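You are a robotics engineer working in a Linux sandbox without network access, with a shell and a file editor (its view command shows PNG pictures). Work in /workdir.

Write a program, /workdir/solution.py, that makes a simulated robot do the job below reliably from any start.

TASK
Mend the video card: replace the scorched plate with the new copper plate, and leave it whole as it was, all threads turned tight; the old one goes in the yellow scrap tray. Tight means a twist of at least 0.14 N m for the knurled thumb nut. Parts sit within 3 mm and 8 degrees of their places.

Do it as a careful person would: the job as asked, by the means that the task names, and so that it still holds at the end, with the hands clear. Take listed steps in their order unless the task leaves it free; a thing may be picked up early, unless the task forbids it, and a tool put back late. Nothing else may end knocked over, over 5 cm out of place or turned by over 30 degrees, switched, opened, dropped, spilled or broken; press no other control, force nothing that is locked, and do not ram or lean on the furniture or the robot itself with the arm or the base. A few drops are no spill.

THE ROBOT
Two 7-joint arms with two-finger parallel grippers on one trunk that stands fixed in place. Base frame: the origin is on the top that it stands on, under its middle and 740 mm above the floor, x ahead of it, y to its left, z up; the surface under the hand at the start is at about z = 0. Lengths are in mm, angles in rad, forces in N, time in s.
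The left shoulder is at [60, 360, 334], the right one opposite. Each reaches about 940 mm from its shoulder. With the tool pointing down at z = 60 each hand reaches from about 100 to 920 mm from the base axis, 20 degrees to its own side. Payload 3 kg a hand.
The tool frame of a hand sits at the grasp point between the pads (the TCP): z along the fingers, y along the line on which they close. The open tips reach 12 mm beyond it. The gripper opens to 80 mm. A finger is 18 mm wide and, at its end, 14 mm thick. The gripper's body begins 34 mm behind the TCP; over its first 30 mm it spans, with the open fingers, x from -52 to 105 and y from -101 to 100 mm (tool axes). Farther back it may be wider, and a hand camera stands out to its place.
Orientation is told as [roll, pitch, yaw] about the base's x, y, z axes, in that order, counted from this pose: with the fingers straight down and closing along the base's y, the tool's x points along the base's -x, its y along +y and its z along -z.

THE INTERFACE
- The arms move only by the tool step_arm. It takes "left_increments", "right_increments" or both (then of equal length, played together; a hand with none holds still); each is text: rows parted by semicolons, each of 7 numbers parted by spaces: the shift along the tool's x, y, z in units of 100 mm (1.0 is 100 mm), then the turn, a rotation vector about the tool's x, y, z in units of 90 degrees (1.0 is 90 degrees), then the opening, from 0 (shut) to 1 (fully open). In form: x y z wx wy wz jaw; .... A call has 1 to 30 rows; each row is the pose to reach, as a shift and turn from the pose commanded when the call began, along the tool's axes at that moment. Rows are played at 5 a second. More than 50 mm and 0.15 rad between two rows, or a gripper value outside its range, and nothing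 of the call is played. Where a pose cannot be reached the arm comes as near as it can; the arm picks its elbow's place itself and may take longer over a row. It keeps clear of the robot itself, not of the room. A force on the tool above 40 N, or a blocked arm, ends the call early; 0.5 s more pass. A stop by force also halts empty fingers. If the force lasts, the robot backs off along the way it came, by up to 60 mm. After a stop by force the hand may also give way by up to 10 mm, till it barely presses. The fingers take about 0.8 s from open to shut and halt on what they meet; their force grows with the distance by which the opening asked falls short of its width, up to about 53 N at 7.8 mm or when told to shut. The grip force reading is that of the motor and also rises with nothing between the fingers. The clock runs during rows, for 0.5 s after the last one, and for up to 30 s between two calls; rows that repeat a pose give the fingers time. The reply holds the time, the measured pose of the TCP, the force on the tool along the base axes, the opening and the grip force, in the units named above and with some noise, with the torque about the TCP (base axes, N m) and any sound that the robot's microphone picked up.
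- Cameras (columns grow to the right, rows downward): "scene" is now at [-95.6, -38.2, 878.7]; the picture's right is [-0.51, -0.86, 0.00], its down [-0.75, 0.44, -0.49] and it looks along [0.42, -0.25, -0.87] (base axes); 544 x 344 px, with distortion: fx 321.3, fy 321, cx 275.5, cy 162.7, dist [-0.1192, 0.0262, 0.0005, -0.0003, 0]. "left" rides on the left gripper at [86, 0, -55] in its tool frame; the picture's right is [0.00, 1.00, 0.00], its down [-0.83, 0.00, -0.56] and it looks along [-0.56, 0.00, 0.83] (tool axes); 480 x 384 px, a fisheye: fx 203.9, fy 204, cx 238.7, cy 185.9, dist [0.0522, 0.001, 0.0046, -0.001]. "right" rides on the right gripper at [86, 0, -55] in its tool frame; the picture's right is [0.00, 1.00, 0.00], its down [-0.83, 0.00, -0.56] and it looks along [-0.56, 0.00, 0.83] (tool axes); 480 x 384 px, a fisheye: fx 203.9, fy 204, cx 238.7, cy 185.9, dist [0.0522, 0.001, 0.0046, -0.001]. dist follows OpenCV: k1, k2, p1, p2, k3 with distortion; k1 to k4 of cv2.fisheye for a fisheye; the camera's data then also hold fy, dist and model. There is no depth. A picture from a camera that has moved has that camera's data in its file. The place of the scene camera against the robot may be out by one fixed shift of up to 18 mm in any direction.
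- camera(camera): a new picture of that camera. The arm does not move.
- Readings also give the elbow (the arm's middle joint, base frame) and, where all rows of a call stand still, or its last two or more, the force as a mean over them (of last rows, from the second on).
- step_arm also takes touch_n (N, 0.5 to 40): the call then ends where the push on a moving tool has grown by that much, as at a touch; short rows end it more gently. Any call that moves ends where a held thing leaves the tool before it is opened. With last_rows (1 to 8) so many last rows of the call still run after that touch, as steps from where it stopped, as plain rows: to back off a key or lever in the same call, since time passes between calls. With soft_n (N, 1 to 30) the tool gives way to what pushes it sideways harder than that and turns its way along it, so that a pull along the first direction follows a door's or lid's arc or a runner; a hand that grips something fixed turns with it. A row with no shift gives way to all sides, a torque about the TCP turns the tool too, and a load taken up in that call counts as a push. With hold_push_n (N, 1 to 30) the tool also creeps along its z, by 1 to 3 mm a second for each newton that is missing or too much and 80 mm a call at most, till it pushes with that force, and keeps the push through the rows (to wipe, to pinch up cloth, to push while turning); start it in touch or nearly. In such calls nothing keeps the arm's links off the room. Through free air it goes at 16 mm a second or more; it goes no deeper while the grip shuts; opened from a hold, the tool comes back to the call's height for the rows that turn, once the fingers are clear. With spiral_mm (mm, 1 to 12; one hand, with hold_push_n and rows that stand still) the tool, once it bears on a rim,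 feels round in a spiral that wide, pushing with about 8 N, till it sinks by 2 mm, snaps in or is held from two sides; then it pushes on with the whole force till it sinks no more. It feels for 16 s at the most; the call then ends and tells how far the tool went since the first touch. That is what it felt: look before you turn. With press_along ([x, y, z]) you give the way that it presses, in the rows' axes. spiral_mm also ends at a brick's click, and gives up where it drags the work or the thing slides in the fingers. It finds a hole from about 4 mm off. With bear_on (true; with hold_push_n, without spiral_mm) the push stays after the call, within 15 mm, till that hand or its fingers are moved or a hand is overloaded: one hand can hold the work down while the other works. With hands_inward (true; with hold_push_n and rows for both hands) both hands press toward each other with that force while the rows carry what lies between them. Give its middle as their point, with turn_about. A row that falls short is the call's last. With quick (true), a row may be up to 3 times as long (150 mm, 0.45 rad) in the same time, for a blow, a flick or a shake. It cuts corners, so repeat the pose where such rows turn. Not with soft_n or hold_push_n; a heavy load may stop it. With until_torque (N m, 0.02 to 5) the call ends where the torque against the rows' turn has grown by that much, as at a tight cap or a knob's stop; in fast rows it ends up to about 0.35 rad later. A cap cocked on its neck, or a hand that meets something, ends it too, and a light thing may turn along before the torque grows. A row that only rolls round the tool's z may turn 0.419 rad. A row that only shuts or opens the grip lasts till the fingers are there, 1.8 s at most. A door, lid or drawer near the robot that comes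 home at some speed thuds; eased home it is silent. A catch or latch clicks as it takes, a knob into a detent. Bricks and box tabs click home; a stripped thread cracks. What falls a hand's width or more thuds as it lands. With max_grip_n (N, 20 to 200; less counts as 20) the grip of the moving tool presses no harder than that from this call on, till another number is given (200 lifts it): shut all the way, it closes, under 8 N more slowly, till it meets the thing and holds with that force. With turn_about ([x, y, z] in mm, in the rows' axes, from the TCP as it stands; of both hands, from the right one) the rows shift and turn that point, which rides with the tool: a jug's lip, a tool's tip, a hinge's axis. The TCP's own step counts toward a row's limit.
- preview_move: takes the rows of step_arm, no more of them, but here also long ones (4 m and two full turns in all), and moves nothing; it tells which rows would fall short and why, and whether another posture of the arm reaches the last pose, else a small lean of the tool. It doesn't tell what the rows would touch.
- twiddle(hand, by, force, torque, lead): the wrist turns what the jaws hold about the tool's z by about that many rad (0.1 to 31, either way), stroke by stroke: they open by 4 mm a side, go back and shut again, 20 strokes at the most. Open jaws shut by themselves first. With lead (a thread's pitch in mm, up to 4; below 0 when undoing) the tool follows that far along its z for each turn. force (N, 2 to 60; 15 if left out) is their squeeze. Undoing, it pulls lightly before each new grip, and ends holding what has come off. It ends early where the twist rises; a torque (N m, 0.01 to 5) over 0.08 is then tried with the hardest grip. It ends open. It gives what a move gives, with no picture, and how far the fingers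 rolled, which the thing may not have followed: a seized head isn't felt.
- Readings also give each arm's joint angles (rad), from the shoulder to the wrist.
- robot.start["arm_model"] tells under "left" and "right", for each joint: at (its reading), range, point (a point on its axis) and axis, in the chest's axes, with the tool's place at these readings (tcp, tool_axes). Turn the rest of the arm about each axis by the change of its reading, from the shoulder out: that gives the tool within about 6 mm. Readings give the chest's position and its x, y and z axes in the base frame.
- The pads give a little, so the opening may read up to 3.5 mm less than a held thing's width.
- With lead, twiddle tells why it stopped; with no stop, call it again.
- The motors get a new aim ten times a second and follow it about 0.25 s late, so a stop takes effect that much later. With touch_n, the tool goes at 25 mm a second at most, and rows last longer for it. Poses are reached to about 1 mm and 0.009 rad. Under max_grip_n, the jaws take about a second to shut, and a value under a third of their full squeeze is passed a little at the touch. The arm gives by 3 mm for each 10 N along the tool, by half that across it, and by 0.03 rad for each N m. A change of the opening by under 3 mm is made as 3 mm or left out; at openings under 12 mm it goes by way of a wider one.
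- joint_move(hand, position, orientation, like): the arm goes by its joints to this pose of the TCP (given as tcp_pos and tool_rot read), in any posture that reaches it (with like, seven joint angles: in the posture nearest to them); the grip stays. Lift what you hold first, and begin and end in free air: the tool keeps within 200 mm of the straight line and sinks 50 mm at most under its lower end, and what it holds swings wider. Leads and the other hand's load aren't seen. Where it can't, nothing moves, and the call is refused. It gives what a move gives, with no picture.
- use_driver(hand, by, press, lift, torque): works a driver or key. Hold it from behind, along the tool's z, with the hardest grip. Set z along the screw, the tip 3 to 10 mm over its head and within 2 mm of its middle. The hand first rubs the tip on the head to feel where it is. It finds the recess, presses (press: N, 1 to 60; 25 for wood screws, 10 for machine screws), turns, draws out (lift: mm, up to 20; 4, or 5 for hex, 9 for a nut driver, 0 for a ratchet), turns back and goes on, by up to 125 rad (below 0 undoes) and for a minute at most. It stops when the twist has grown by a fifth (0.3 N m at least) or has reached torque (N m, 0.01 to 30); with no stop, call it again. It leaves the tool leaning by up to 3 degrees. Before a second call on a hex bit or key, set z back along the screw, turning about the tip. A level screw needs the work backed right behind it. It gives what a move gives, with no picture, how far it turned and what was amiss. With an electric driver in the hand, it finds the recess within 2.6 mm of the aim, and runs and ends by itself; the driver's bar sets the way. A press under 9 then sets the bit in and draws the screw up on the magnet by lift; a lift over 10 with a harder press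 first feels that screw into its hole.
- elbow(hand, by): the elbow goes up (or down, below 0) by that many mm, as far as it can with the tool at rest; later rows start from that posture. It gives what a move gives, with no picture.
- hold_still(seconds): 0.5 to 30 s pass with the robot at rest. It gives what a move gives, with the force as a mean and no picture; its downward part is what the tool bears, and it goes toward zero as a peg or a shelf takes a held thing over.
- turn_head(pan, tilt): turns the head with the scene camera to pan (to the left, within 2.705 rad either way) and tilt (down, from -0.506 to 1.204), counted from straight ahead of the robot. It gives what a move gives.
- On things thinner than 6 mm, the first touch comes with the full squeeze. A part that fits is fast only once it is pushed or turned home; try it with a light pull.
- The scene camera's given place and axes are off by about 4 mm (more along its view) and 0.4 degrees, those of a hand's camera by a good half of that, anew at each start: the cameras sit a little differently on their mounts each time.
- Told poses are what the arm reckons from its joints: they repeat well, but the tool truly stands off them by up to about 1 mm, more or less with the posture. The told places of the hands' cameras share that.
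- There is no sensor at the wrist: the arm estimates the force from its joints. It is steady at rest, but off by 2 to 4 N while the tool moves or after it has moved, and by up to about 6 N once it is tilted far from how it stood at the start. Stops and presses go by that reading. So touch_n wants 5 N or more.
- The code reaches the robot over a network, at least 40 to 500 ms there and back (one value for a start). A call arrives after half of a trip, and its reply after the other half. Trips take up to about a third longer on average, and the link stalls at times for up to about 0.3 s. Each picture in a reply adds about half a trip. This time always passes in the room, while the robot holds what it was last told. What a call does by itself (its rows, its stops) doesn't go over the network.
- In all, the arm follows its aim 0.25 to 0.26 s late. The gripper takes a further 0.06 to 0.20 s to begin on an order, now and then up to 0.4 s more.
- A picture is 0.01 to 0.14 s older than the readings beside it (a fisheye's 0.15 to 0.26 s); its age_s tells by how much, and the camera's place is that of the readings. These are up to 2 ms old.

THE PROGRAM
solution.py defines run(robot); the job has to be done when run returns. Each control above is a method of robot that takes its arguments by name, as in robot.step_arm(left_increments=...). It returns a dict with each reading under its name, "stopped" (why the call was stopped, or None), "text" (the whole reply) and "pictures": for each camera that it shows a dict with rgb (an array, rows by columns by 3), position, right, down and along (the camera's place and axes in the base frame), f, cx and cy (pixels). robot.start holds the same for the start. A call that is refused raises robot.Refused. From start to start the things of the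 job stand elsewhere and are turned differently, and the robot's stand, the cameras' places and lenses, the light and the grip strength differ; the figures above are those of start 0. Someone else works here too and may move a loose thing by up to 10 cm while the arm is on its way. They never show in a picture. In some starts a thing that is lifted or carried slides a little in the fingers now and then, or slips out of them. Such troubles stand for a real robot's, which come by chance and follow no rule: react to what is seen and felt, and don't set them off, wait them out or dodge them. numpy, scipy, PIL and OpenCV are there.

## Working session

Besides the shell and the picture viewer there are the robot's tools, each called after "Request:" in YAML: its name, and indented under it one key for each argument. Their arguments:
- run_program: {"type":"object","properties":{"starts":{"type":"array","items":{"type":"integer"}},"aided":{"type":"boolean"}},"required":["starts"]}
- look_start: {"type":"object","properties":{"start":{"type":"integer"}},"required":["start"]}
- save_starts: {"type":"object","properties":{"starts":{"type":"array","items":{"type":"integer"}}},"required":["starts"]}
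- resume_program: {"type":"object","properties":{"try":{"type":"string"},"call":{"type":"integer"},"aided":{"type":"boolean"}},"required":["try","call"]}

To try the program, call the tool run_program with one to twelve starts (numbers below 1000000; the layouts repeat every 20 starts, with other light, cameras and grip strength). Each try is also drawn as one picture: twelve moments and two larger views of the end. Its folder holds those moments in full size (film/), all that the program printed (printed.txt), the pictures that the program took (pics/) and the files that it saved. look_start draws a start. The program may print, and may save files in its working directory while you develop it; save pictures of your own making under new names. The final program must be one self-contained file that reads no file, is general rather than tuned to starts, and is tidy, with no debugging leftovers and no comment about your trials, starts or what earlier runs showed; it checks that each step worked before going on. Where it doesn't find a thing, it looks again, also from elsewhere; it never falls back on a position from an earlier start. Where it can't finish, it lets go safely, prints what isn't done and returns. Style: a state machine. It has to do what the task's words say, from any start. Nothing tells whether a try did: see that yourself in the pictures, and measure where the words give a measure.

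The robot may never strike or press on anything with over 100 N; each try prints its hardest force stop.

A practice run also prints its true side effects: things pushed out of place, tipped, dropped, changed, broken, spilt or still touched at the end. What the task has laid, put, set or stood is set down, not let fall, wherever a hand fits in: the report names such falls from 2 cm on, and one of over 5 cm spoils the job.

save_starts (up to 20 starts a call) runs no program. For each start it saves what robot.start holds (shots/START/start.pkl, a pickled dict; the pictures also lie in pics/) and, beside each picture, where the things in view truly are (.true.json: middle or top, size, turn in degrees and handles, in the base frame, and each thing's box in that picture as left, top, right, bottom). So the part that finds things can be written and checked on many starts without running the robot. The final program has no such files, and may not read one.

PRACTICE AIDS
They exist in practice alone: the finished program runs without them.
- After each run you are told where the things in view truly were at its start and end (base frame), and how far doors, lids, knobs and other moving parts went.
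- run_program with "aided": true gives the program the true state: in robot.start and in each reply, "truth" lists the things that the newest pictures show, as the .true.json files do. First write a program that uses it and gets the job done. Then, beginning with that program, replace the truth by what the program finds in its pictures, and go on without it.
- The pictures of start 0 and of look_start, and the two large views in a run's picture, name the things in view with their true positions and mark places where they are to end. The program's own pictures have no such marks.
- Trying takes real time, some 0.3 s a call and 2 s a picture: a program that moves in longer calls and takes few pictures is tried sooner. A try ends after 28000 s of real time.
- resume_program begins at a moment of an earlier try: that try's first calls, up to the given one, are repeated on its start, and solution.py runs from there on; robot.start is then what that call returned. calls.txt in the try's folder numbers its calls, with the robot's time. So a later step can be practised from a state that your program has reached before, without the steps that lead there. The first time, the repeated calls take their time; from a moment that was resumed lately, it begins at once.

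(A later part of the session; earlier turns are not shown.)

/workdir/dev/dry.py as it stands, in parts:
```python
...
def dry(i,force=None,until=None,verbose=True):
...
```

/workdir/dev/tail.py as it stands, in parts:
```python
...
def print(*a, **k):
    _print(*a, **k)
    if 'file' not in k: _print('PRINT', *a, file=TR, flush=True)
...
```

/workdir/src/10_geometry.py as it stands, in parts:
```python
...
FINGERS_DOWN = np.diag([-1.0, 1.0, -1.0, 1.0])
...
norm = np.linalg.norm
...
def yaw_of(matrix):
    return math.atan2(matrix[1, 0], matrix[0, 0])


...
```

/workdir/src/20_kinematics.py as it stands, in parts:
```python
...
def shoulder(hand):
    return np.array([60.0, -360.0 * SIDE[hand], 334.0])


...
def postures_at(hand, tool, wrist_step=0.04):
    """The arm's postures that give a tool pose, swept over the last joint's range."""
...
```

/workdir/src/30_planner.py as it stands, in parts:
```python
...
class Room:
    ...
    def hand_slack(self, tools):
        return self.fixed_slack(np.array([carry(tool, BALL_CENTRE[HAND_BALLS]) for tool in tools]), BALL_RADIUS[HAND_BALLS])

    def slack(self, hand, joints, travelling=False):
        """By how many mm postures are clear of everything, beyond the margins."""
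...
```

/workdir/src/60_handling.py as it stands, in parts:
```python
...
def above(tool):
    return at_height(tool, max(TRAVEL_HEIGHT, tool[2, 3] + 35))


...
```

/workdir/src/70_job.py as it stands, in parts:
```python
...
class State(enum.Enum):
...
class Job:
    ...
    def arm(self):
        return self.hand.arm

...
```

```bash
cd /workdir && cat src/60_handling.py src/70_job.py
```

```text
# ----------------------------------------------------------------------------- looking round and handling parts

OVERVIEW_HEIGHT = 325.0
HAND_UNDERSIDE = np.vstack([grid((-30, 0, 30), np.linspace(-100, 100, 9), -34).reshape(-1, 3),
                            grid((-9, 9), (-40, -20, 20, 40), 12).reshape(-1, 3), [(87, 0, -41), (105, 0, -41)]])
DETOURS = [(0, 0), (4, 60), (4, -60), (8, 130), (8, -130)]
THREAD_PITCH = 0.7
FLAT_ANGLE = math.pi / 4


class Slipped(Trouble):
    """The held part has left the fingers."""


class Stuck(Trouble):
    """A part does not come away from where it sits."""


def above(tool):
    return at_height(tool, max(TRAVEL_HEIGHT, tool[2, 3] + 35))


def cheapest_first(options):
    return sorted(options, key=lambda option: option[0])


class Handling:
    """The working arm's skills: to look round, and to pick up, carry, set down, insert and turn parts."""

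    def __init__(self, arm, room):
        self.arm, self.room = arm, room
        self.carried = None
        self.held = np.eye(4)
        self.chance = np.random.default_rng(0)
        self.variety = 0.0

    def varied(self, options):
        """Options by their cost, which after a trouble is shaken a little so that the next try differs."""
        return cheapest_first((cost + self.variety * self.chance.random(), *rest) for cost, *rest in options)

    def look_round(self, centre, height):
        """Views of a point from above it, or as near as the arm gets, with the hand turned four ways."""
        arm, options = self.arm, []
        yaw, offsets = yaw_of(arm.tool @ FINGERS_DOWN), (0, -40, 40, -90, 90, -150, 150)
        for x, y, turn, lift in itertools.product(offsets, offsets, (0, -1, 1), (0, 50)):
            tool = level(centre[0] + x, centre[1] + y, height + lift, yaw + turn) @ FINGERS_DOWN
            options.append((math.hypot(x, y) / 5 + abs(turn) + lift / 5, [tool], None))
        arm.get_ready(self.varied(options), wanted=3)
        arm.set_jaw(80)
        views, stand = [arm.look()], arm.joints
        for turn in (1, 2, 3, -1, -2, -3):
            posture = stand + np.eye(7)[6] * turn * 1.35 * np.sign(stand[6] + 0.8)
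            if len(views) < 4 and self.room.slack(arm.hand, posture, travelling=True) > 0 and arm.travel(posture):
                arm.set_jaw(80)
                views.append(arm.look())
        return views

    def carries(self, part, grips, targets, start=None):
        """The ways to bring a part from where it lies, or from a tool's pose that holds it, to targets."""
        choices = []
        for grip_cost, grip in grips:
            first = part.place @ grip if start is None else start
            if start is not None or self.room.can_stand(self.arm.hand, first):
                lasts = [target @ grip for _, target in targets]
                for (target_cost, target), last, slack in zip(targets, lasts, self.room.hand_slack(lasts)):
                    cost = grip_cost + target_cost + 3 * gap(first, last)[1] + max(0.0, AMPLE_SLACK - slack)
                    if slack > (0 if start is None else -4):
                        choices += [(cost + detour_cost, max(0.0, AMPLE_SLACK - slack), grip, target, first, last, detour)
                                    for detour_cost, detour in DETOURS]
        for cost, counted, grip, target, first, last, detour in self.varied(choices):
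            chord = last[:2, 3] - first[:2, 3]
            aside = np.array([-chord[1], chord[0]]) * detour / max(norm(chord), 60)
            underside = np.vstack([HAND_UNDERSIDE, carry(inv(grip), part.kind.underside)])
            way = self.room.skim([first, shifted(blend(first, last, 0.5), *aside), last], underside)
            path = ([above(first)] if start is None else []) + [first, *way, last, above(last)]
            yield cost - counted, path, (grip, target, way)

    def confirm(self, part, within=7.0):
        """Looks whether a part lies where it is thought to, and notes its exact place."""
        place, quality = part.kind.fit([self.arm.look()], part.place)
        distance, angle = gap(place, part.place)
        if quality < SURE or distance > within or angle > 0.15:
            raise Trouble(f'the {part.name} is not where it was')
        part.place = place

    def straddle(self, part, grip):
        """From above a part, brings the open fingers round it."""
        arm, kind = self.arm, part.kind
        arm.move(shifted(part.place @ grip, z=kind.depth + 22), jaw=kind.opening / 80, rest=2)
        self.confirm(part)
        target = part.place @ grip
        arm.move(shifted(target, z=kind.depth + 10))
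        if not arm.move(target, speed=20, rest=1, touch_n=7):
            raise Trouble(f'the fingers met something at the {part.name}')
        arm.settle(target, close=0.5)

    def holds(self, kind):
        return kind.size[1] - 5 < self.arm.width < kind.size[1] + 3

    def fetch(self, part, targets):
        """Picks a part up with a grip that lets it be brought to one of the targets."""
        arm, kind = self.arm, part.kind
        self.room.low.pop(part.name, None)
        try:
            grip, _, way = arm.get_ready(self.carries(part, kind.grips, targets))
            self.straddle(part, grip)
            arm.set_jaw(0, max_grip_n=FULL_GRIP)
            if not self.holds(kind):
                raise Trouble(f'the fingers missed the {part.name}')
        finally:
            part.put(part.place)
        del self.room.low[part.name]
        self.carried = part
        if part.home is None:
            part.home = part.place
        place, quality = kind.fit([arm.look()], part.place, reach=4.0)
        self.held = inv(arm.tool) @ (place if quality > SURE else part.place)
        start = arm.aim
        if not arm.move(at_height(start, way[0][2, 3]), speed=25, rest=1, touch_n=14) and self.holds(kind):
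            arm.lower(arm.aim[2, 3] - start[2, 3] + 1)
            self.release()
            raise Stuck(f'the {part.name} does not come away')
        self.check_hold()

    def check_hold(self):
        part = self.carried
        part.place = self.arm.tool @ self.held
        if not self.holds(part.kind):
            self.carried = None
            raise Slipped(f'the {part.name} slipped out of the fingers')

    def slide(self):
        """Looks at the held part and notes how it sits; gives how far it has slid, inf where that doesn't show."""
        kind, before = self.carried.kind, self.arm.tool @ self.held
        place, quality = kind.fit([self.arm.look()], before, ANY_POSE if kind is COOLER else LYING_FLAT, 8.0)
        if quality < SURE:
            return math.inf
        self.held = inv(self.arm.tool) @ place
        return norm(carry(place, kind.underside) - carry(before, kind.underside), axis=-1).max()

    def bring(self, targets):
        """Carries the held part to above one of the targets, and gives that."""
        arm = self.arm
        _, target, way = arm.way_on(self.carries(self.carried, [(0, inv(self.held))], targets, arm.aim))
        arrived = arm.move(*way, speed=110, rest=2)
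        self.check_hold()
        if not arrived:
            raise Trouble(f'the {self.carried.name} was held up on its way')
        return target

    def height_over(self, target):
        return (self.arm.tool @ self.held)[2, 3] - target[2, 3]

    def set_down(self, target):
        """Lowers the held part till it stands on something, and lets go."""
        arm = self.arm
        if not arm.lower(max(1.0, self.height_over(target) - 10), 6, speed=25):
            arm.lower(25, 6, speed=12)
        self.check_hold()
        self.release()

    def release(self):
        arm, part = self.arm, self.carried
        part.put(arm.tool @ self.held)
        self.carried = None
        arm.set_jaw(part.kind.opening)
        arm.move(shifted(arm.aim, z=part.kind.depth + 22), speed=60, rest=2)

    def insert(self, target, entry, play):
        """Lowers the held part into a seat that begins so high above its target; tells whether it is home."""
        arm, kind = self.arm, self.carried.kind
        ready = shifted(target, z=entry + 4) @ inv(self.held)
        arm.move(shifted(ready, z=4), ready, speed=40, rest=1, touch_n=7)
        arm.settle(ready, lever=kind.size[0] / 2)
        if not arm.lower(min(entry + 8, 12), speed=8) and entry > 4:
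            arm.lower(entry - 4, speed=15)
        self.check_hold()
        if self.height_over(target) > play:
            arm.feel_round(3)
            self.check_hold()
        return self.height_over(target) <= play

    def take_up_turning(self, nut, way):
        """Brings the open fingers round a nut with as much room to turn as can be had; gives the stroke."""
        options = []
        for flats, (cost, grip) in itertools.product(range(1, 7), nut.kind.grips):
            if cost == 0:
                tool, stroke = nut.place @ grip, way * flats * FLAT_ANGLE
                options.append((22 / flats ** 0.7, [above(tool), tool, *rolled(tool, stroke)], (grip, stroke)))
        grip, stroke = self.arm.get_ready(self.varied(options))
        self.straddle(nut, grip)
        return stroke

    def turn(self, start, stroke, squeeze, **options):
        """Shuts the fingers on the nut and turns it, following its thread; gives how far the hand rolled."""
        arm = self.arm
        tools = [start] + rolled(start, stroke, -stroke * THREAD_PITCH / (2 * math.pi))
        arm.play([(tool, 0.0) for tool in tools + tools[-1:]], max_grip_n=squeeze, **options)
        if not self.holds(NUT):
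            raise Trouble('the fingers missed the nut')
        return wrap(turn_of(inv(start) @ arm.tool)[2] - stroke / 2) + stroke / 2

    def wind_back(self, start, turned):
        """Opens the fingers and rolls back; gives the start of the next stroke."""
        arm, jaw = self.arm, 32 / 80
        start = shifted(start, z=-turned * THREAD_PITCH / (2 * math.pi))
        tools = rolled(start, turned)[::-1] if abs(turned) > 0.01 else []
        if not arm.play([(arm.aim, jaw)] + [(tool, jaw) for tool in tools + [start]]):
            raise Trouble('the hand was held up at the nut')
        return start


# ----------------------------------------------------------------------------- the job

MOST_TROUBLES_IN_A_STEP = 8
MOST_TROUBLES = 30
NUT_LOOSE_TOP = 81.0
TIGHT_TWIST = 0.24


class State(enum.Enum):
    SURVEY = 'find the card, the tray and the copper plate'
    UNDO_NUT = 'undo the thumb nuts'
    PARK_NUT = 'take the thumb nuts off'
    PARK_COOLER = 'take the cooler off'
    SCRAP_OLD_PLATE = 'put the scorched plate in the tray'
    FIT_NEW_PLATE = 'fit the copper plate'
    SEAT_COOLER = 'put the cooler back'
    SET_NUT = 'put the thumb nuts back'
    TIGHTEN_NUT = 'turn the thumb nuts tight'
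    INSPECT = 'check the card'
    RECOVER = 'put things right after a trouble'
    DONE = 'done'


class Job:
    """The state machine. Each state's method does one step, checks it and gives the next state."""

    def __init__(self, robot):
        self.robot, self.room = robot, Room()
        self.arms = {hand: Arm(robot, hand, self.room) for hand in SIDE}
        self.hand = Handling(self.arms['right'], self.room)
        self.card, self.views = None, []
        self.cooler = Part('cooler', COOLER, self.room)
        self.old_plate = Part('scorched plate', OLD_PLATE, self.room)
        self.new_plate = Part('copper plate', NEW_PLATE, self.room)
        self.tray = Part('tray', TRAY, self.room)
        self.nuts = [Part(name, NUT, self.room) for name in ('first nut', 'second nut')]
        self.nut_index = 0
        self.step, self.trouble = State.SURVEY, None

    @property
    def arm(self):
        return self.hand.arm

    @property
    def nut(self):
        return self.nuts[self.nut_index]

    def on_card(self, z, along=0.0):
        return self.card @ level(along, 0, z)

    def on_stud(self, z, index=None):
        return self.on_card(z, STUD_SPACING * (1, -1)[self.nut_index if index is None else index])

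    def run(self):
        state, troubles = State.SURVEY, []
        while state is not State.DONE:
            if state is not State.RECOVER:
                self.step = state
            try:
                state = getattr(self, state.name.lower())()
            except (Trouble, self.robot.Refused) as trouble:
                print(f'{state.value}: {trouble}')
                troubles.append((self.step, self.nut_index))
                if troubles.count(troubles[-1]) > MOST_TROUBLES_IN_A_STEP or len(troubles) > MOST_TROUBLES:
                    break
                self.trouble, state = trouble, State.RECOVER
            self.hand.variety = 4.0 * troubles.count((self.step, self.nut_index))
        self.finish(state)

    def finish(self, state):
        self.arm.rise(200)
        print('The card is mended.' if state is State.DONE else 'Not done: ' + self.step.value)

    # ---- finding things

    def use(self, hand):
        """Makes one arm the working one, with the other out of its way."""
        self.arms[other(hand)].stand_by()
        self.hand.arm = self.arms[hand]

    def head_views(self):
        yield View(self.robot.camera(camera='scene')['pictures']['scene'])
        for arm in self.arms.values():
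            arm.stand_by()
        for pan, tilt in ((0, 1.2), (-0.9, 1.1), (0.9, 1.1), (0, 0.8), (-1.8, 1.1), (1.8, 1.1)):
            self.robot.turn_head(pan=pan, tilt=tilt)
            yield View(self.robot.camera(camera='scene')['pictures']['scene'])

    def calibrate(self, views, place):
        """Corrects the working camera's mount from views of the cooler; gives that one's pose, or None."""
        place, quality, shift = fit_outline(views, COOLER.outline, COOLER.channel, place, calibrate=True)
        if quality < 0.7:
            return None
        self.arm.lens_shift = shift
        return place

    def overview(self, hand, spot):
        """Looks down on a spot with one hand; gives the card's pose if it lies there."""
        self.use(hand)
        self.views = self.hand.look_round(spot, OVERVIEW_HEIGHT)
        for guess in list(COOLER.guesses(self.views, spot, COOLER_TOP, 200)):
            place = self.calibrate(self.views, guess)
            if place is not None:
                return at_height(place, 0)
        return None

    def find_card(self):
        for head_view in self.head_views():
            for spot in red_patches(head_view)[:1]:
                card = self.overview(min(SIDE, key=lambda hand: norm(spot - shoulder(hand))), spot)
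                if card is not None:
                    return card
        raise Trouble('the card is not to be seen')

    def ease(self, hand):
        """How well an arm reaches the places of the job."""
        room = copy.copy(self.room)
        room.low, room.joints = {}, {side: REST for side in SIDE}
        parts = [self.cooler, self.new_plate, self.old_plate, *self.nuts]
        reached = [np.mean([room.can_stand(hand, part.place @ grip) for _, grip in part.kind.grips]) for part in parts]
        reached.append(np.mean([room.can_stand(hand, self.tray.place @ grip) for _, grip in OLD_PLATE.grips]))
        return float(np.log(np.array(reached) + 0.001).sum()) + (0.5 if hand == self.arm.hand else 0.0)

    def note_card(self, card):
        self.card = card
        self.room.work = card[:2, 3]
        self.room.low.update(card_solids(card))
        self.cooler.put(self.on_card(COOLER_TOP))
        self.old_plate.put(self.on_card(SEAT_TOP))
        for index, nut in enumerate(self.nuts):
            nut.put(self.on_stud(NUT_TOP, index))

    def locate(self, part):
        """Looks for a part round where it was last, first from near, then from high up."""
        kind = part.kind
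        heights = {round(part.place[2, 3]), kind.size[2]}
        taken = [nut for nut in self.nuts if kind is NUT and nut is not part]
        for height, reach in ((170, 150), (OVERVIEW_HEIGHT, 400)):
            views = self.hand.look_round(part.place[:2, 3], height)
            fits = [kind.fit(views, guess, ANY_POSE, 8.0)
                    for z in heights for guess in kind.guesses(views, part.place[:3, 3], z, reach)]
            fits = [fit for fit in fits if fit[1] > SURE and not any(nut.is_at(fit[0], 12) for nut in taken)]
            if fits:
                place = max(fits, key=lambda fit: fit[1])[0]
                part.put(place if tilt_of(place) > 0.1 else level(*place[:3, 3], yaw_of(place)))
                return
        raise Trouble(f'the {part.name} is not to be seen')

    def parking_spots(self, part):
        """Free places on the mat for a part, as (cost, pose)."""
        step, kind = 5, part.kind
        xs, ys = np.arange(-380, 381, step), np.arange(-280, 281, step)
        ground = carry(self.card, grid(xs, ys))
        mat = (np.nan_to_num(colour_at(self.views, blue, ground)).max(0) > 0.5).astype(np.uint8)
        inside = cv2.distanceTransform(cv2.morphologyEx(mat, cv2.MORPH_CLOSE, np.ones((3, 3))), cv2.DIST_L2, 5) * step
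        others = [solid for name, solid in self.room.low.items() if name != part.name] + self.room.tall
        free = np.min([solid.ground_distance(ground) for solid in others], 0)
        room = np.minimum(free, 2 * inside + 20) * (inside > 8)
        spots = []
        for yaw in (0, math.pi / 2, 0.5, -0.5) if kind is COOLER else (0,):
            cells = grid(np.arange(0, len(xs), 2), np.arange(0, len(ys), 2))[..., :2].reshape(-1, 2)
            under = np.round(cells[:, None] + carry(level(0, 0, 0, yaw), kind.underside)[:, :2] / step).astype(int)
            least = room[np.clip(under[..., 1], 0, len(ys) - 1), np.clip(under[..., 0], 0, len(xs) - 1)].min(-1)
            where = np.stack([xs[0], ys[0]]) + cells * step
            source = carry(inv(self.card), part.place[:3, 3])[:2]
            cost = np.maximum(70 - least, 0) / 4 + norm(where - source, axis=-1) / 50 + norm(where, axis=-1) / 100
            cost[(least < 30) | (norm(where, axis=-1) > 340)] = np.inf
            for _ in range(4 if kind is COOLER else 10):
                best = cost.argmin()
                if np.isfinite(cost[best]):
                    spots.append((cost[best], self.card @ level(*where[best], kind.size[2], yaw)))
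                    cost[norm(where - where[best], axis=-1) < 55] = np.inf
        if not spots:
            raise Trouble('there is no free place on the mat')
        cheapest = min(cost for cost, _ in spots)
        return any_way_round(kind, [(cost - cheapest, spot) for cost, spot in spots])

    def tray_spots(self):
        floor = at_height(self.tray.place, TRAY_FLOOR + OLD_PLATE.size[2])
        return any_way_round(OLD_PLATE, [(0, floor), (2, floor @ level(0, 0, 0, math.pi / 4))])

    # ---- the states

    def survey(self):
        self.room.work = None
        for arm in self.arms.values():
            arm.rise(OVERVIEW_HEIGHT + 20)
        card = self.find_card()
        tray = TRAY.find(self.views, card[:3, 3], TRAY.size[2], 450)
        plate = NEW_PLATE.find(self.views, card[:3, 3], HOLDER_TOP, 420)
        if tray is None or plate is None:
            raise Trouble('the tray or the copper plate is not to be seen')
        if (inv(card) @ tray)[1, 3] < 0:
            card = card @ level(0, 0, 0, math.pi)
        leaflet = find_leaflet(self.views, card)
        if leaflet is None:
            raise Trouble('the leaflet is not to be seen')
        self.room.tall = leaflet_solids(leaflet)
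        self.tray.put(tray)
        self.new_plate.put(plate)
        self.note_card(card)
        best = max(SIDE, key=self.ease)
        if best != self.arm.hand and self.overview(best, card[:3, 3]) is None:
            raise Trouble('the other hand does not see the card')
        place = self.calibrate(self.views + self.hand.look_round(card[:3, 3], TRAVEL_HEIGHT + 5), self.cooler.place)
        if place is None:
            raise Trouble('the cooler does not show clearly')
        self.note_card(at_height(place, 0))
        return State.UNDO_NUT

    def undo_nut(self):
        hand, arm, nut = self.hand, self.arm, self.nut
        stroke = hand.take_up_turning(nut, -1)
        start, turns = arm.aim, 0.0
        while turns < 14:
            turned = hand.turn(start, stroke, 45)
            turns -= turned / (2 * math.pi)
            nut.put(at_height(nut.place, min(NUT_LOOSE_TOP, nut.place[2, 3] - turned * THREAD_PITCH / (2 * math.pi))))
            if nut.place[2, 3] > NUT_LOOSE_TOP - 1:
                before, z = arm.aim, arm.tool[2, 3]
                arm.move(shifted(before, z=4), rest=2)
                loose = arm.tool[2, 3] - z > 2.2
                arm.move(before)
                if loose:
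                    arm.set_jaw(NUT.opening)
                    return State.PARK_NUT
            start = hand.wind_back(start, turned)
        raise Trouble('the nut does not come off')

    def lay_aside(self, spots):
        """Sets the held part down on the mat and looks where it lies."""
        hand, part = self.hand, self.hand.carried
        spot = hand.bring(spots)
        hand.set_down(spot)
        part.put(level(*part.place[:2, 3], spot[2, 3], yaw_of(part.place)))
        hand.confirm(part, 12)
        part.put(part.place)

    def park(self, part):
        if part.place[2, 3] < part.kind.size[2] + 4:
            return
        spots = self.parking_spots(part)
        self.hand.fetch(part, spots)
        self.hand.slide()
        self.lay_aside(spots)

    def park_nut(self):
        self.room.low['kept for the cooler'] = Box(self.cooler_spot(), COOLER.size)
        try:
            self.park(self.nut)
        finally:
            del self.room.low['kept for the cooler']
        if self.nut_index == 0:
            self.nut_index = 1
            return State.UNDO_NUT
        return State.PARK_COOLER

    def cooler_spot(self):
        low = self.room.low
        self.room.low = {name: solid for name, solid in low.items() if name != 'cooler' and ('nut' not in name or solid.top < 50)}
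        try:
            options = self.hand.carries(self.cooler, COOLER.grips, self.parking_spots(self.cooler))
            plans = self.room.plans(self.arm.hand, options, 2)
        finally:
            self.room.low = low
        if not plans:
            raise NoWay('there is no place for the cooler')
        return plans[0][2][1]

    def park_cooler(self):
        self.park(self.cooler)
        return State.SCRAP_OLD_PLATE

    def scrap_old_plate(self):
        hand = self.hand
        hand.fetch(self.old_plate, self.tray_spots())
        spot = hand.bring(self.tray_spots())
        hand.confirm(self.tray, 12)
        hand.set_down(spot)
        self.arm.look()
        return State.FIT_NEW_PLATE

    def fit_new_plate(self):
        hand = self.hand
        seats = any_way_round(NEW_PLATE, [(0, self.on_card(SEAT_TOP))])
        hand.fetch(self.new_plate, seats)
        seat = hand.bring(seats)
        if hand.slide() > 1.5:
            raise Trouble('the plate slid in the fingers')
        if not hand.insert(seat, 3, 1.5):
            raise Trouble('the plate does not go into its seat')
        hand.release()
        self.new_plate.put(seat)
        hand.confirm(self.new_plate, 3)
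        return State.SEAT_COOLER

    def seat_cooler(self):
        hand = self.hand
        seats = [(0, self.cooler.home)]
        hand.fetch(self.cooler, seats)
        hand.slide()
        seat = hand.bring(seats)
        if hand.slide() > 2.5:
            raise Trouble('the cooler slid in the fingers')
        if not hand.insert(seat, STUD_TOP - SEAT_TOP, 1.8):
            raise Trouble('the cooler does not go onto its studs')
        hand.release()
        self.cooler.put(seat)
        hand.confirm(self.cooler, 3)
        self.nut_index = 1
        return State.SET_NUT

    def set_nut(self):
        hand, nut = self.hand, self.nut
        seats = any_way_round(NUT, [(0, at_height(nut.home, NUT_LOOSE_TOP))])
        hand.fetch(nut, seats)
        seat = hand.bring(seats)
        if hand.slide() > 1.5:
            raise Trouble('the nut slid in the fingers')
        if not hand.insert(seat, STUD_TOP + NUT.size[2] - NUT_LOOSE_TOP, 3.5):
            raise Trouble('the nut does not go onto its stud')
        hand.release()
        nut.put(seat)
        return State.TIGHTEN_NUT

    def tighten_nut(self):
        hand, arm, nut = self.hand, self.arm, self.nut
        stroke = hand.take_up_turning(nut, 1)
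        start, turns, stops = arm.aim, 0.0, 0
        while turns < 12 and stops < 3:
            turned = hand.turn(start, stroke, 45 if stops else 28, until_torque=TIGHT_TWIST)
            stops = stops + 1 if arm.stopped else 0
            turns += turned / (2 * math.pi)
            held = arm.twist
            arm.set_jaw(32)
            trace('  stroke %.2f turns %.2f twist %.2f %.2f' % (turned, turns, held, arm.twist), stops)
            start = hand.wind_back(start, turned)
        nut.put(self.on_stud(NUT_TOP))
        if self.nut_index == 1:
            self.nut_index = 0
            return State.SET_NUT
        return State.INSPECT

    def inspect(self):
        return State.DONE

    def part_of(self, step):
        parts = {State.PARK_COOLER: self.cooler, State.SEAT_COOLER: self.cooler,
                 State.SCRAP_OLD_PLATE: self.old_plate, State.FIT_NEW_PLATE: self.new_plate}
        return parts.get(step, self.nut)

    def recover(self):
        hand, arm = self.hand, self.arm
        if self.step is State.SURVEY:
            return State.SURVEY
        part = self.part_of(self.step)
        if hand.carried is not None:
            self.lay_aside(self.parking_spots(hand.carried))
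        else:
            arm.set_jaw(max(arm.width, part.kind.opening))
        if self.step is State.SCRAP_OLD_PLATE:
            self.locate(self.tray)
        self.locate(part)
        if isinstance(self.trouble, Stuck) and self.step is State.PARK_NUT:
            return State.UNDO_NUT
        return self.step


def any_way_round(kind, targets):
    return [(cost, target @ level(0, 0, 0, yaw)) for cost, target in targets for yaw in kind.same_looks()]


def run(robot):
    Job(robot).run()
```

```bash
cd /workdir && cat dev/dry.py dev/tail.py dev/build.sh dev/tr.sh dev/rl.py dev/t12.py dev/lib.py dev/vlib.py; ls runs shots; ls shots/0
```

```text
"""Offline dry run of the planning for a layout."""
exec(open('/workdir/dev/t12.py').read().split("if __name__")[0])
class Bot:
    class Refused(Exception): pass
    def __init__(s,i): s.start=pickle.load(open(f'/workdir/shots/{i}/start.pkl','rb'))
OUT=[]
def say(*a): OUT.append(' '.join(str(x) for x in a))
def fam(q): return ('F+' if q[4]>1.7 else 'F-' if q[4]<-1.7 else 'n')
def play(self,rows,**o):
    tools=densify([self.tool]+[t for t,_ in rows],30,0.3)
    c=follow(self.hand,[self.joints],tools)[0]
    self.minslack=min(getattr(self,'minslack',99),self.room.slack(self.hand,c).min())
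    if np.isnan(c[-1]).any(): raise Trouble('follow failed')
    self.joints=self.room.joints[self.hand]=c[-1]; self.aim,self.jaw=rows[-1]; self.tool=self.aim.copy(); self.stopped=None
    return True
def hop(self,q):
    self.joints=self.room.joints[self.hand]=q; self.aim=tool_pose(self.hand,q); self.tool=self.aim.copy(); self.hops=getattr(self,'hops',0)+1; return True
Arm.play,Arm.hop,Arm.can_follow,Arm.look=play,hop,(lambda s,p:True),(lambda s:None)
Kind.fit=lambda s,v,p,*a,**k:(p,1.0)
Handling.holds=lambda s,k:True
Handling.slide=lambda s:0.0
def set_down(s,t): s.arm.move(t@inv(s.held)); s.release()
def insert(s,t,*a): s.arm.move(t@inv(s.held)); return True
Handling.set_down,Handling.insert=set_down,insert
def make(i,force=None):
    room,card,L=room_for(i); job=Job(Bot(i)); R=job.room
    def colour(views,c,points):
        p=carry(inv(card),points); m=(p[...,0]>-310)&(p[...,0]<360)&(p[...,1]>-75)&(p[...,1]<195)
        m&=np.min([s.ground_distance(points) for s in room.tall[:1]+[Box(card,(262,86,1)),Box(tray,(104,104,1)),Box(L['copper plate']@level(39,0),(150,70,1))]],0)>0
        m&=norm(points[...,:2],axis=-1)>55
        return m[None]*1.0
    globals()['colour_at']=colour
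    tray=card@level(288,121,24)
    def survey():
        for arm in job.arms.values(): arm.rise(345)
        job.use(min(SIDE,key=lambda h:norm(card[:3,3]-shoulder(h))))
        job.hand.look_round(card[:3,3],OVERVIEW_HEIGHT)
        R.tall=room.tall; job.tray.put(tray); job.new_plate.put(at_height(L['copper plate'],19)); job.note_card(card)
        e={h:round(job.ease(h),1) for h in SIDE}; best=force or max(SIDE,key=e.get); say(e)
        if best!=job.arm.hand: job.use(best); job.hand.look_round(card[:3,3],OVERVIEW_HEIGHT)
        say('low views',len(job.hand.look_round(card[:3,3],TRAVEL_HEIGHT+5)))
        return State.UNDO_NUT
    def undo():
        say('stroke %.1f'%job.hand.take_up_turning(job.nut,-1)); job.nut.put(at_height(job.nut.place,81)); return State.PARK_NUT
    def tighten():
        say('stroke %.1f'%job.hand.take_up_turning(job.nut,1)); job.nut.put(job.on_stud(76))
        job.nut_index-=1
        return State.SET_NUT if job.nut_index==0 else State.DONE
    job.survey,job.undo_nut,job.tighten_nut=survey,undo,tighten
    return job,card
def dry(i,force=None,until=None,verbose=True):
    job,card=make(i,force); state=State.SURVEY; short=[]
    while state is not State.DONE and state is not until:
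        t0=time.time(); OUT.clear(); name=state.name+str(job.nut_index)*('NUT' in state.name); part=job.part_of(state)
        for a in job.arms.values(): a.hops=0; a.minslack=99
        try: state=getattr(job,state.name.lower())()
        except Trouble as e:
            print(i,job.arm.hand,name,'TROUBLE',e,*OUT,'%.0fs'%(time.time()-t0)); break
        line='%s %s hops %d slack %.0f %.0fs'%(name,fam(job.arm.joints),job.arm.hops,job.arm.minslack,time.time()-t0)
        if verbose: print(i,job.arm.hand,line,*OUT,rep(inv(card)@part.place)[[0,1,5]].round() if 'PARK' in name else '',flush=True)
        short.append('%s/%d/%.0f/%.0fs'%(fam(job.arm.joints),job.arm.hops,job.arm.minslack,time.time()-t0))
    if not verbose: print(i,job.arm.hand,state.name,*short,flush=True)
    return job,card
if __name__=='__main__' and sys.argv[0].endswith('dry.py'):
    for a in sys.argv[1].split(','):
        dry(int(a.rstrip('lr')),{'l':'left','r':'right'}.get(a[-1]),verbose=len(sys.argv)>2)


# ---- development tracing
import pickle, time, traceback
np.set_printoptions(linewidth=220, suppress=True, precision=2)
LOG, TR = [], open('trace.txt', 'w')
def rep(m): return np.r_[m[:3, 3], np.degrees(turn_of(m))].round(2)
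def trace(*a): print(*a, file=TR, flush=True)
class Spy:
    def __init__(self, robot):
        self.r, self.start, self.Refused, self.n, self.clock, self.truth = robot, robot.start, robot.Refused, 0, 0, {}
        self.cpu = time.process_time()
    def __getattr__(self, name):
        f = getattr(self.r, name)
        def call(**k):
            self.n += 1
            t_before = self.clock + time.process_time() - self.cpu
            try: r = f(**k)
            except self.Refused as e:
                trace('   #%d' % self.n, name, 'REFUSED', np.array(k.get('like', [])), np.array(k.get('position', [])), str(e)[:200]); raise
            self.clock = r.get('clock', self.clock); self.cpu = time.process_time()
            T = r.get('truth') or []
            T = [t for t in (T if isinstance(T, list) else T['things']) if 'centre' in t]
            if name == 'camera':
                arm = JOB.arms.get(k['camera'])
                LOG.append(dict(n=self.n, cam=k['camera'], pic=r['pictures'][k['camera']], truth=T, state=STATE[0], tool=arm and arm.tool.copy(), width=arm and arm.width, shift=arm and arm.lens_shift.copy(), white=arm and np.median(arm.whites, 0)))
                trace('   #%d picture %d' % (self.n, len(LOG) - 1), '; '.join('%s %s y%s t%s' % (t['name'].split()[0] if 'plate' in t['name'] else t['name'].split()[-1], t['centre'], t['yaw'], t['tilt']) for t in T if any(w in t['name'] for w in WATCH[0])))
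            elif name == 'preview_move':
                if 'short' in r['text']: trace('   #%d preview' % self.n, r['text'][:230])
            else:
                h = k.get('hand') or ('left' if 'left_increments' in k else 'right')
                opt = {a: b for a, b in k.items() if 'incr' not in a and a not in ('hand', 'position', 'orientation', 'like', 'press_along')}
                rows = k.get(h + '_increments', '').count(';') + 1
                extra = ' | '.join(l for l in r['text'].split('\n') if not l.startswith(('left', 'right', 'chest', 'head', 'clock')))[:260]
                trace('   #%d t%.0f %s %s' % (self.n, self.clock, h[0], 'rows%d' % rows if name == 'step_arm' else name), opt or '', r[h + '_tcp_pos'], r[h + '_tool_rot'], 'F', r[h + '_force'], 'Mz', r[h + '_moment'][2], 'w', r[h + '_grip_width'], (r[h + '_joint angles'], 'dev %.2f' % np.abs(np.array(k['like']) - r[h + '_joint angles']).max()) if name == 'joint_move' else '', extra)
            return r
        return call
STATE, WATCH = [''], [()]
def wrap_method(cls, name, before=None, after=None):
    f = getattr(cls, name)
    def g(self, *a, **k):
        if before: before(self, *a, **k)
        t0 = time.process_time()
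        r = f(self, *a, **k)
        if after: after(self, r, time.process_time() - t0, *a, **k)
        return r
    setattr(cls, name, g)
for _s in State:
    if hasattr(Job, _s.name.lower()):
        def _b(self, _s=_s):
            STATE[0] = _s.name; trace('==', _s.name, self.nut_index, self.arm.hand, 't%.0f' % self.robot.clock)
            if _s.name == 'RECOVER': return
            WATCH[0] = ('nut',) if 'NUT' in _s.name else ('shroud', 'sink', 'fan') if 'COOLER' in _s.name else ('scorched', 'tray') if 'OLD' in _s.name else ('copper',) if 'NEW' in _s.name else ()
        wrap_method(Job, _s.name.lower(), _b)
KINDS = {id(v): k for k, v in globals().items() if isinstance(v, Kind)}
wrap_method(Kind, 'fit', after=lambda s, r, t, views, place, *a, **k: trace('  fit', KINDS[id(s)], len(views), rep(r[0]), 'q%.2f' % r[1], 'moved', rep(inv(place) @ r[0])))
wrap_method(Room, 'plans', after=lambda s, r, t, *a, **k: trace('  plans', len(r), '%.1fs' % t, *([r[0][0], 'slack %.1f' % s.slack_along(a[0], [r[0][0]], r[0][1][:1] + densify(r[0][1], 30, 0.3))[0]] if r else [])))
wrap_method(Handling, 'slide', after=lambda s, r, t: trace('  slide %.2f' % r, rep(s.held)))
wrap_method(Handling, 'insert', after=lambda s, r, t, target, *a: trace('  insert', r, 'over %.2f' % s.height_over(target), rep(inv(target) @ s.arm.tool @ s.held)))
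wrap_method(Job, 'calibrate', after=lambda s, r, t, *a: trace('  calibrated', r is not None and rep(r), s.arm.lens_shift * [1, 1, 1, 1000, 1000, 1000]))
wrap_method(Job, 'ease', after=lambda s, r, t, h: trace('  ease', h, round(r, 1), '%.1fs' % t))
_leaf = find_leaflet
def find_leaflet(views, card):
    r = _leaf(views, card); trace('  leaflet', None if r is None else rep(r @ level(0, 96.5))); return r
_print = print
def print(*a, **k):
    _print(*a, **k)
    if 'file' not in k: _print('PRINT', *a, file=TR, flush=True)
def run(robot):
    global JOB
    spy = Spy(robot); JOB = Job(spy)
    try: JOB.run()
    except Exception:
        trace(traceback.format_exc()); _print(traceback.format_exc()[-600:])
    finally:
        pickle.dump(LOG, open('log.pkl', 'wb')); _print('end t%.0f calls %d' % (spy.clock, spy.n))
MOST_TROUBLES_IN_A_STEP = 2
#!/bin/bash
# build.sh dev|final [extra files]
cd /workdir; mode=$1; shift
if [ $mode = final ]; then cat src/*.py > solution.py; else cat src/*.py dev/tail.py "$@" > solution.py; fi
python3 -m py_compile solution.py && wc -l solution.py
#!/bin/bash
# tr.sh RUN [from] [to] : compact trace
sed 's/F \[[^]]*\] Mz [^ ]* w [^ ]* *(\[/([/; s/stops so far[^|]*//' /workdir/runs/$1/trace.txt | cut -c1-${W:-230} | sed -n "${2:-1},${3:-9999}p"
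exec(open('/workdir/dev/vlib.py').read())
def views(run):
    out=[]; W={}
    for l in pickle.load(open(f'/workdir/runs/{run}/log.pkl','rb')):
        if l['cam']!='scene' and l['tool'][2,3]>250: W.setdefault(l['cam'],[]).append(white_of(l['pic']))
        v=View(l['pic'],np.zeros(6) if l['shift'] is None else l['shift'],l['tool'],l['width'] or 80,l['white'] if l.get('white') is not None else np.median(W.get(l['cam'],[np.ones(3)]),0)); v.raw=l['pic']['rgb']; v.truth=l['truth']; v.state=l['state']; v.n=l['n']; out.append(v)
    return out
def tagged(v,i,sc=1):
    im=cv2.resize(v.raw[:,:,::-1],None,fx=sc,fy=sc,interpolation=cv2.INTER_CUBIC); cv2.putText(im,'%d %s'%(i,v.state),(5,20),0,0.6,(0,255,255),1); return im
if __name__=='__main__' and len(sys.argv)>2 and sys.argv[0].endswith('rl.py'):
    V=views(sys.argv[1]); idx=eval(sys.argv[2]); sc=float(sys.argv[3]) if len(sys.argv)>3 else 1
    sheet([tagged(V[i],i,sc) for i in idx],int(sys.argv[4]) if len(sys.argv)>4 else 4)
exec(open('/workdir/dev/vlib.py').read())
def room_for(i):
    L=layout(i); card=at_height(L['fan shroud'],0); room=Room()
    room.joints={'left':REST.copy(),'right':REST.copy()}; room.work=card[:2,3]; room.low.update(card_solids(card))
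    tr=L.get('video card leaflet')
    edge=at_height(tr@level(0,-96.5),0) if tr is not None else card@{15:level(-5,180),16:level(-115,235,0,-0.04)}[i]
    room.tall=leaflet_solids(edge)
    return room,card,L
if __name__=='__main__':
  for i in (13,17,18,11,0,15,16,19):
    room,card,L=room_for(i); rng=np.random.default_rng(1)
    P=[]
    for z,us in ((375,(0,)),(117,(-86,0,86,288))):
        for u in us:
            q=np.concatenate([postures_at('right',card@level(u,121 if u>200 else 20*(z>300),z,yaw)@FINGERS_DOWN) for yaw in np.arange(0,6.28,0.5)])
            q=q[room.slack('right',q,True)>5]
            if len(q): P+=list(q[rng.integers(len(q),size=2)])
    out=[]
    for k in range(14):
        a,b=rng.choice(len(P),2,replace=False); t0=time.time()
        for seed in range(3):
            r=room.route('right',P[a],P[b],seed)
            if r is not None: break
        out.append('%s(%d,%.1fs)'%('X' if r is None else len(r),seed,time.time()-t0))
        if r is None: print('   ',P[a],P[b])
    print(i,len(P),*out)
import glob,sys,json,pickle,time
for _f in sorted(glob.glob('/workdir/src/*.py')):
    exec(compile(open(_f).read(),_f,'exec'))
np.set_printoptions(linewidth=200,suppress=True,precision=2)
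def trace(*a): pass
LEAF={15:None,16:None}
def layout(i):
    T=[]
    for f in glob.glob(f'/workdir/shots/{i}/pics/*.true.json'): T+=json.load(open(f))['things']
    out={}
    for t in T:
        if 'centre' in t: out.setdefault(t['name'],level(*t['centre'],math.radians(t['yaw'])))
    return out
exec(open('/workdir/dev/lib.py').read())
def mount():
    s=pickle.load(open('/workdir/shots/0/start.pkl','rb'))
    t=pose(s['right_tcp_pos'],Rotation.from_euler('xyz',s['right_tool_rot']).as_rotvec())@FINGERS_DOWN
    return inv(t)@View(s['pictures']['right']).told
MOUNT=mount()
def load(run,width=80):
    out=[]
    for l in pickle.load(open(f'/workdir/runs/{run}/log.pkl','rb')):
        p=l[2]['pictures'][l[1]]; v=View(p,width=width)
        if l[1]!='scene': v.tool=v.told@inv(MOUNT)
        v.tag=l[0]; v.raw=p['rgb']; tr=l[2].get('truth'); v.truth=tr if tr is None or isinstance(tr,list) else tr['things']
        out.append(v)
    return out
def draw(v,outline,place,sc=2,col=(0,255,0),im=None):
    if im is None: im=cv2.resize(v.raw[:,:,::-1],None,fx=sc,fy=sc,interpolation=cv2.INTER_CUBIC)
    pts,_=outline_seen(outline,place,v)
    for p in v.project(carry(place,pts)): cv2.circle(im,tuple(np.round(((p+0.5)*sc-0.5)*8).astype(int)),8,col,-1,cv2.LINE_AA,3)
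    return im
def sheet(ims,cols,path='/workdir/tmp/m.png'):
    h=max(a.shape[0] for a in ims); w=max(a.shape[1] for a in ims)
    ims=[cv2.copyMakeBorder(a,0,h-a.shape[0],0,w-a.shape[1],0) for a in ims]
    while len(ims)%cols: ims.append(ims[0]*0)
    cv2.imwrite(path,np.vstack([np.hstack(ims[i:i+cols]) for i in range(0,len(ims),cols)]))
def rep(m): return np.r_[m[:3,3],np.degrees(turn_of(m))].round(2)
runs:
002_start15
003_start4
004_start7
005_start7
006_start7
007_start11
007_start7
008_start11
008_start7
009_start12
009_start5
009_start7
009_start8
010_start18
010_start27
010_start32
011_start32
012_start32
013_start0
013_start11
013_start13
013_start15
013_start16
013_start17
013_start18
013_start19
013_start4
013_start5
014_start18
015_start4
015_start5
016_start0
016_start13
016_start15
016_start19
016_start4
016_start5

shots:
0
1
10
11
12
13
14
15
16
17
18
19
2
3
4
5
6
7
8
9
pics
start.pkl
```

```bash
cd /workdir && cat > dev/t15.py <<'EOF'
exec(open('/workdir/dev/dry.py').read().split("if __name__")[0])
for i in (0,15,18):
    job,card=dry(i,until=State.UNDO_NUT,verbose=False)
    R=job.room; hand=job.arm.hand
    for idx in (0,1):
        nut=job.nuts[idx]
        print(i,hand,'nut',idx,nut.place[:3,3], 'r',norm(nut.place[:2,3]-shoulder(hand)[:2]))
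        for cost,grip in nut.kind.grips:
            if cost: continue
            t=nut.place@grip
            P=postures_at(hand,t); s=R.slack(hand,P) if len(P) else np.array([-999])
            Pa=postures_at(hand,above(t)); sa=R.slack(hand,Pa,True) if len(Pa) else np.array([-999])
            print('   yaw %.2f hs %.0f'%(yaw_of(t@FINGERS_DOWN),R.hand_slack([t])[0]),len(P),'best %.0f'%s.max(),P[s.argmax()] if len(P) else '', '| above',len(Pa),'%.0f'%sa.max())
EOF
OMP_NUM_THREADS=1 python3 dev/t15.py
```

```text
Traceback (most recent call last):
  File "/workdir/dev/t15.py", line 1, in <module>
    exec(open('/workdir/dev/dry.py').read().split("if __name__")[0])
    ~~~~^^^^^^^^^^^^^^^^^^^^^^^^^^^^^^^^^^^^^^^^^^^^^^^^^^^^^^^^^^^^
  File "<string>", line 2
    exec(open('/workdir/dev/t12.py').read().split("
                                                  ^
SyntaxError: unterminated string literal (detected at line 2)
```

```bash
cd /workdir && sed -i '1s/.*/exec(open("\/workdir\/dev\/dry.py").read())/' dev/t15.py && OMP_NUM_THREADS=1 python3 dev/t15.py
```

```text
0 right UNDO_NUT F+/17/2/1s
0 right nut 0 [ 245. -366.   76.] r 185.09727172489607
   yaw -1.57 hs -12 119 best -12 [ 0.33  0.13 -0.51  2.85 -2.79 -0.19 -2.09] | above 96 -12
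   yaw -1.05 hs 5 115 best 5 [ 0.39  0.13 -0.59  2.86 -2.74 -0.19 -2.69] | above 96 -5
   yaw -0.52 hs -0 91 best -0 [ 2.22 -0.17 -1.93  2.96  2.25 -0.2  -1.45] | above 78 -5
   yaw 0.00 hs -18 91 best -18 [ 0.3   0.13 -0.46  2.85 -2.83 -0.19 -3.61] | above 66 -18
   yaw 0.52 hs 4 114 best 4 [-0.43  0.13  0.56  2.86  2.76 -0.19 -3.17] | above 88 -4
   yaw 1.05 hs 1 109 best 1 [-0.96  0.17  1.26  2.97  2.21 -0.2  -2.97] | above 84 -5
   yaw 1.57 hs -12 90 best -12 [ 0.7   0.15 -1.02  2.92 -2.42 -0.19  0.55] | above 66 -12
   yaw 2.09 hs 5 92 best 5 [ 0.64  0.15 -0.93  2.9  -2.48 -0.19  0.11] | above 82 -4
   yaw 2.62 hs 39 120 best 26 [-0.5   0.13  0.65  2.87  2.69 -0.19  1.11] | above 94 -4
   yaw 3.14 hs 45 118 best 26 [-0.5   0.13  0.66  2.87  2.69 -0.19  0.59] | above 94 -4
   yaw -2.62 hs 34 117 best 26 [-0.51  0.13  0.66  2.87  2.69 -0.19  0.07] | above 94 -4
   yaw -2.09 hs 1 119 best 1 [-0.72  0.15  0.94  2.9   2.48 -0.19 -0.17] | above 94 -4
0 right nut 1 [ 245. -194.   76.] r 248.55784035109411
   yaw -1.57 hs 55 113 best 48 [ 1.21  0.26 -0.64  2.68 -2.58 -0.29 -1.53] | above 73 21
   yaw -1.05 hs 42 113 best 42 [ 0.03  0.3   0.92  2.73  2.32 -0.32 -0.37] | above 73 21
   yaw -0.52 hs 57 105 best 48 [ 0.23  0.26  0.67  2.69  2.55 -0.29 -1.17] | above 73 21
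   yaw 0.00 hs 55 98 best 48 [ 1.23  0.26 -0.67  2.69 -2.56 -0.29 -3.13] | above 74 21
   yaw 0.52 hs 38 84 best 38 [ 0.11  0.28  0.82  2.71  2.41 -0.31 -2.05] | above 54 21
   yaw 1.05 hs 52 91 best 49 [ 0.25  0.26  0.64  2.68  2.58 -0.29 -2.77] | above 54 20
   yaw 1.57 hs 55 111 best 49 [ 0.25  0.26  0.65  2.68  2.58 -0.29 -3.29] | above 74 20
   yaw 2.09 hs 42 91 best 42 [ 1.37  0.28 -0.84  2.72 -2.39 -0.31  0.87] | above 50 20
   yaw 2.62 hs 57 93 best 48 [ 1.22  0.26 -0.66  2.68 -2.57 -0.29  0.55] | above 60 20
   yaw 3.14 hs 83 106 best 48 [ 1.22  0.26 -0.65  2.68 -2.57 -0.29  0.03] | above 70 20
   yaw -2.62 hs 106 105 best 49 [ 1.22  0.26 -0.65  2.68 -2.57 -0.29 -0.49] | above 73 20
   yaw -2.09 hs 86 113 best 49 [ 1.21  0.26 -0.65  2.68 -2.58 -0.29 -1.01] | above 73 20
15 right UNDO_NUT F-/24/11/9s
15 right nut 0 [ 85.81 -63.19  76.  ] r 297.93136061714165
   yaw 0.79 hs -28 163 best -28 [ 1.37  0.02  0.11  3.02 -0.02  0.1   0.71] | above 128 -15
   yaw 1.31 hs -26 139 best -26 [-2.12 -0.02 -2.71  3.02 -0.08  0.1   0.23] | above 120 -13
   yaw 1.83 hs 4 150 best 4 [ 1.2   0.33  0.38  2.49  2.79 -0.36 -3.09] | above 112 10
   yaw 2.36 hs 7 164 best 7 [ 2.24  0.45 -0.96  2.59 -2.21 -0.46  1.23] | above 124 10
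   yaw 2.88 hs -4 140 best -4 [ 1.76  0.33 -0.37  2.49 -2.8  -0.36  1.35] | above 102 10
   yaw -2.88 hs -12 149 best -12 [-0.81 -0.5   2.08  2.61 -2.09 -0.5   0.07] | above 128 10
   yaw -2.36 hs -28 172 best -28 [ 0.9   0.02  0.55  3.02 -0.11  0.1  -2.37] | above 128 -15
   yaw -1.83 hs -26 161 best -26 [ 1.01  0.36  0.61  2.52  2.56 -0.38  0.83] | above 116 -13
   yaw -1.31 hs -5 151 best -5 [ 2.07  0.39 -0.76  2.55 -2.42 -0.4  -1.17] | above 102 10
   yaw -0.79 hs -29 145 best -29 [ 0.14  0.1   1.15  2.98 -0.65  0.15 -3.57] | above 118 -19
   yaw -0.26 hs -21 151 best -21 [ 1.43  0.02  0.05  3.02 -0.01  0.1   1.75] | above 100 -15
   yaw 0.26 hs -12 161 best -12 [ 1.4   0.02  0.08  3.02 -0.01  0.1   1.23] | above 128 10
15 right nut 1 [ -35.81 -184.81   76.  ] r 199.67700007967537
   yaw 0.79 hs 7 120 best 7 [-0.53 -0.17  2.39  2.84 -2.58 -0.21 -2.61] | above 90 -1
   yaw 1.31 hs 9 108 best 9 [ 2.55  0.16 -0.67  2.83 -2.64 -0.21 -3.05] | above 90 -1
   yaw 1.83 hs 1 97 best 1 [ 2.47  0.16 -0.55  2.81 -2.74 -0.21 -3.45] | above 64 -1
   yaw 2.36 hs 3 103 best 3 [ 1.51  0.17  0.77  2.84  2.56 -0.21 -2.65] | above 72 -3
   yaw 2.88 hs 3 121 best 3 [ 2.49  0.16 -0.58  2.82 -2.71 -0.21  1.75] | above 92 -1
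   yaw -2.88 hs 3 98 best 3 [-2.12 -0.27 -1.75  2.98  1.95 -0.29 -2.97] | above 68 -1
   yaw -2.36 hs 7 92 best 7 [-0.71 -0.16  2.65  2.81 -2.77 -0.21  0.79] | above 68 -1
   yaw -1.83 hs 30 100 best 24 [ 1.36  0.18  0.97  2.87  2.39 -0.22  1.75] | above 92 -1
   yaw -1.31 hs 31 120 best 24 [ 1.36  0.18  0.97  2.88  2.39 -0.22  1.23] | above 90 -1
   yaw -0.79 hs 10 120 best 10 [ 1.47  0.17  0.83  2.85  2.51 -0.22  0.55] | above 90 -1
   yaw -0.26 hs 3 120 best 3 [ 1.16  0.22  1.22  2.93  2.16 -0.24  0.47] | above 88 -1
   yaw 0.26 hs 3 120 best 3 [-0.55 -0.16  2.43  2.83 -2.61 -0.21 -2.05] | above 90 -1
18 right UNDO_NUT F+/17/16/5s
18 right nut 0 [ 245. -416.   76.] r 193.28993765843066
   yaw -1.57 hs 1 119 best 1 [ 0.31  0.16 -0.83  2.87 -2.53 -0.2  -2.69] | above 94 -3
   yaw -1.05 hs 27 96 best 27 [ 0.16  0.15 -0.63  2.84 -2.69 -0.2  -3.01] | above 90 -3
   yaw -0.52 hs -6 94 best -6 [ 0.04  0.14 -0.47  2.83 -2.81 -0.2  -3.37] | above 66 -6
   yaw 0.00 hs -3 111 best -3 [-0.87  0.16  0.8   2.86  2.56 -0.2  -2.65] | above 74 -4
   yaw 0.52 hs 24 120 best 24 [ 0.27  0.15 -0.78  2.86 -2.57 -0.2   1.55] | above 92 -3
   yaw 1.05 hs -1 94 best -1 [-1.23  0.2   1.27  2.96  2.14 -0.23 -3.17] | above 68 -3
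   yaw 1.57 hs 1 90 best 1 [ 0.38  0.16 -0.93  2.88 -2.45 -0.21  0.35] | above 68 -3
   yaw 2.09 hs 28 102 best 28 [ 0.18  0.15 -0.65  2.84 -2.67 -0.2   0.11] | above 92 -4
   yaw 2.62 hs 53 118 best 31 [-0.77  0.15  0.65  2.84  2.67 -0.2   0.87] | above 92 -4
   yaw 3.14 hs 53 118 best 31 [-0.77  0.15  0.66  2.84  2.67 -0.2   0.35] | above 92 -3
   yaw -2.62 hs 24 120 best 24 [ 0.23  0.15 -0.72  2.85 -2.62 -0.2  -1.53] | above 92 -3
   yaw -2.09 hs -1 120 best -1 [ 2.4  -0.15 -2.52  2.84  2.69 -0.2  -0.73] | above 92 -3
18 right nut 1 [ 245. -244.   76.] r 218.3597948341223
   yaw -1.57 hs 30 107 best 30 [-0.11  0.22  0.91  2.82  2.39 -0.26 -0.05] | above 86 16
   yaw -1.05 hs 21 110 best 21 [ 0.08  0.2   0.66  2.77  2.61 -0.24 -0.85] | above 86 16
   yaw -0.52 hs 33 106 best 33 [ 1.17  0.21 -0.83  2.8  -2.46 -0.25 -2.93] | above 86 16
   yaw 0.00 hs 28 82 best 28 [ 0.13  0.2   0.59  2.77  2.67 -0.24 -1.97] | above 76 16
   yaw 0.52 hs 15 80 best 15 [-0.07  0.21  0.85  2.8   2.44 -0.25 -2.21] | above 56 15
   yaw 1.05 hs 31 98 best 31 [ 0.01  0.21  0.75  2.79  2.54 -0.25 -2.85] | above 74 16
   yaw 1.57 hs 30 103 best 30 [ 0.04  0.2   0.71  2.78  2.56 -0.24 -3.41] | above 76 16
   yaw 2.09 hs 21 96 best 21 [ 1.16  0.21 -0.82  2.8  -2.48 -0.25  0.75] | above 56 16
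   yaw 2.62 hs 33 87 best 33 [ 1.05  0.2  -0.66  2.77 -2.61 -0.24  0.39] | above 76 16
   yaw 3.14 hs 37 104 best 37 [-2.07 -0.2   2.44  2.78 -2.58 -0.24 -0.17] | above 86 16
   yaw -2.62 hs 39 110 best 39 [ 0.    0.21  0.76  2.79  2.52 -0.25  0.83] | above 86 16
   yaw -2.09 hs 52 107 best 44 [ 0.06  0.2   0.69  2.78  2.58 -0.24  0.23] | above 88 16
```

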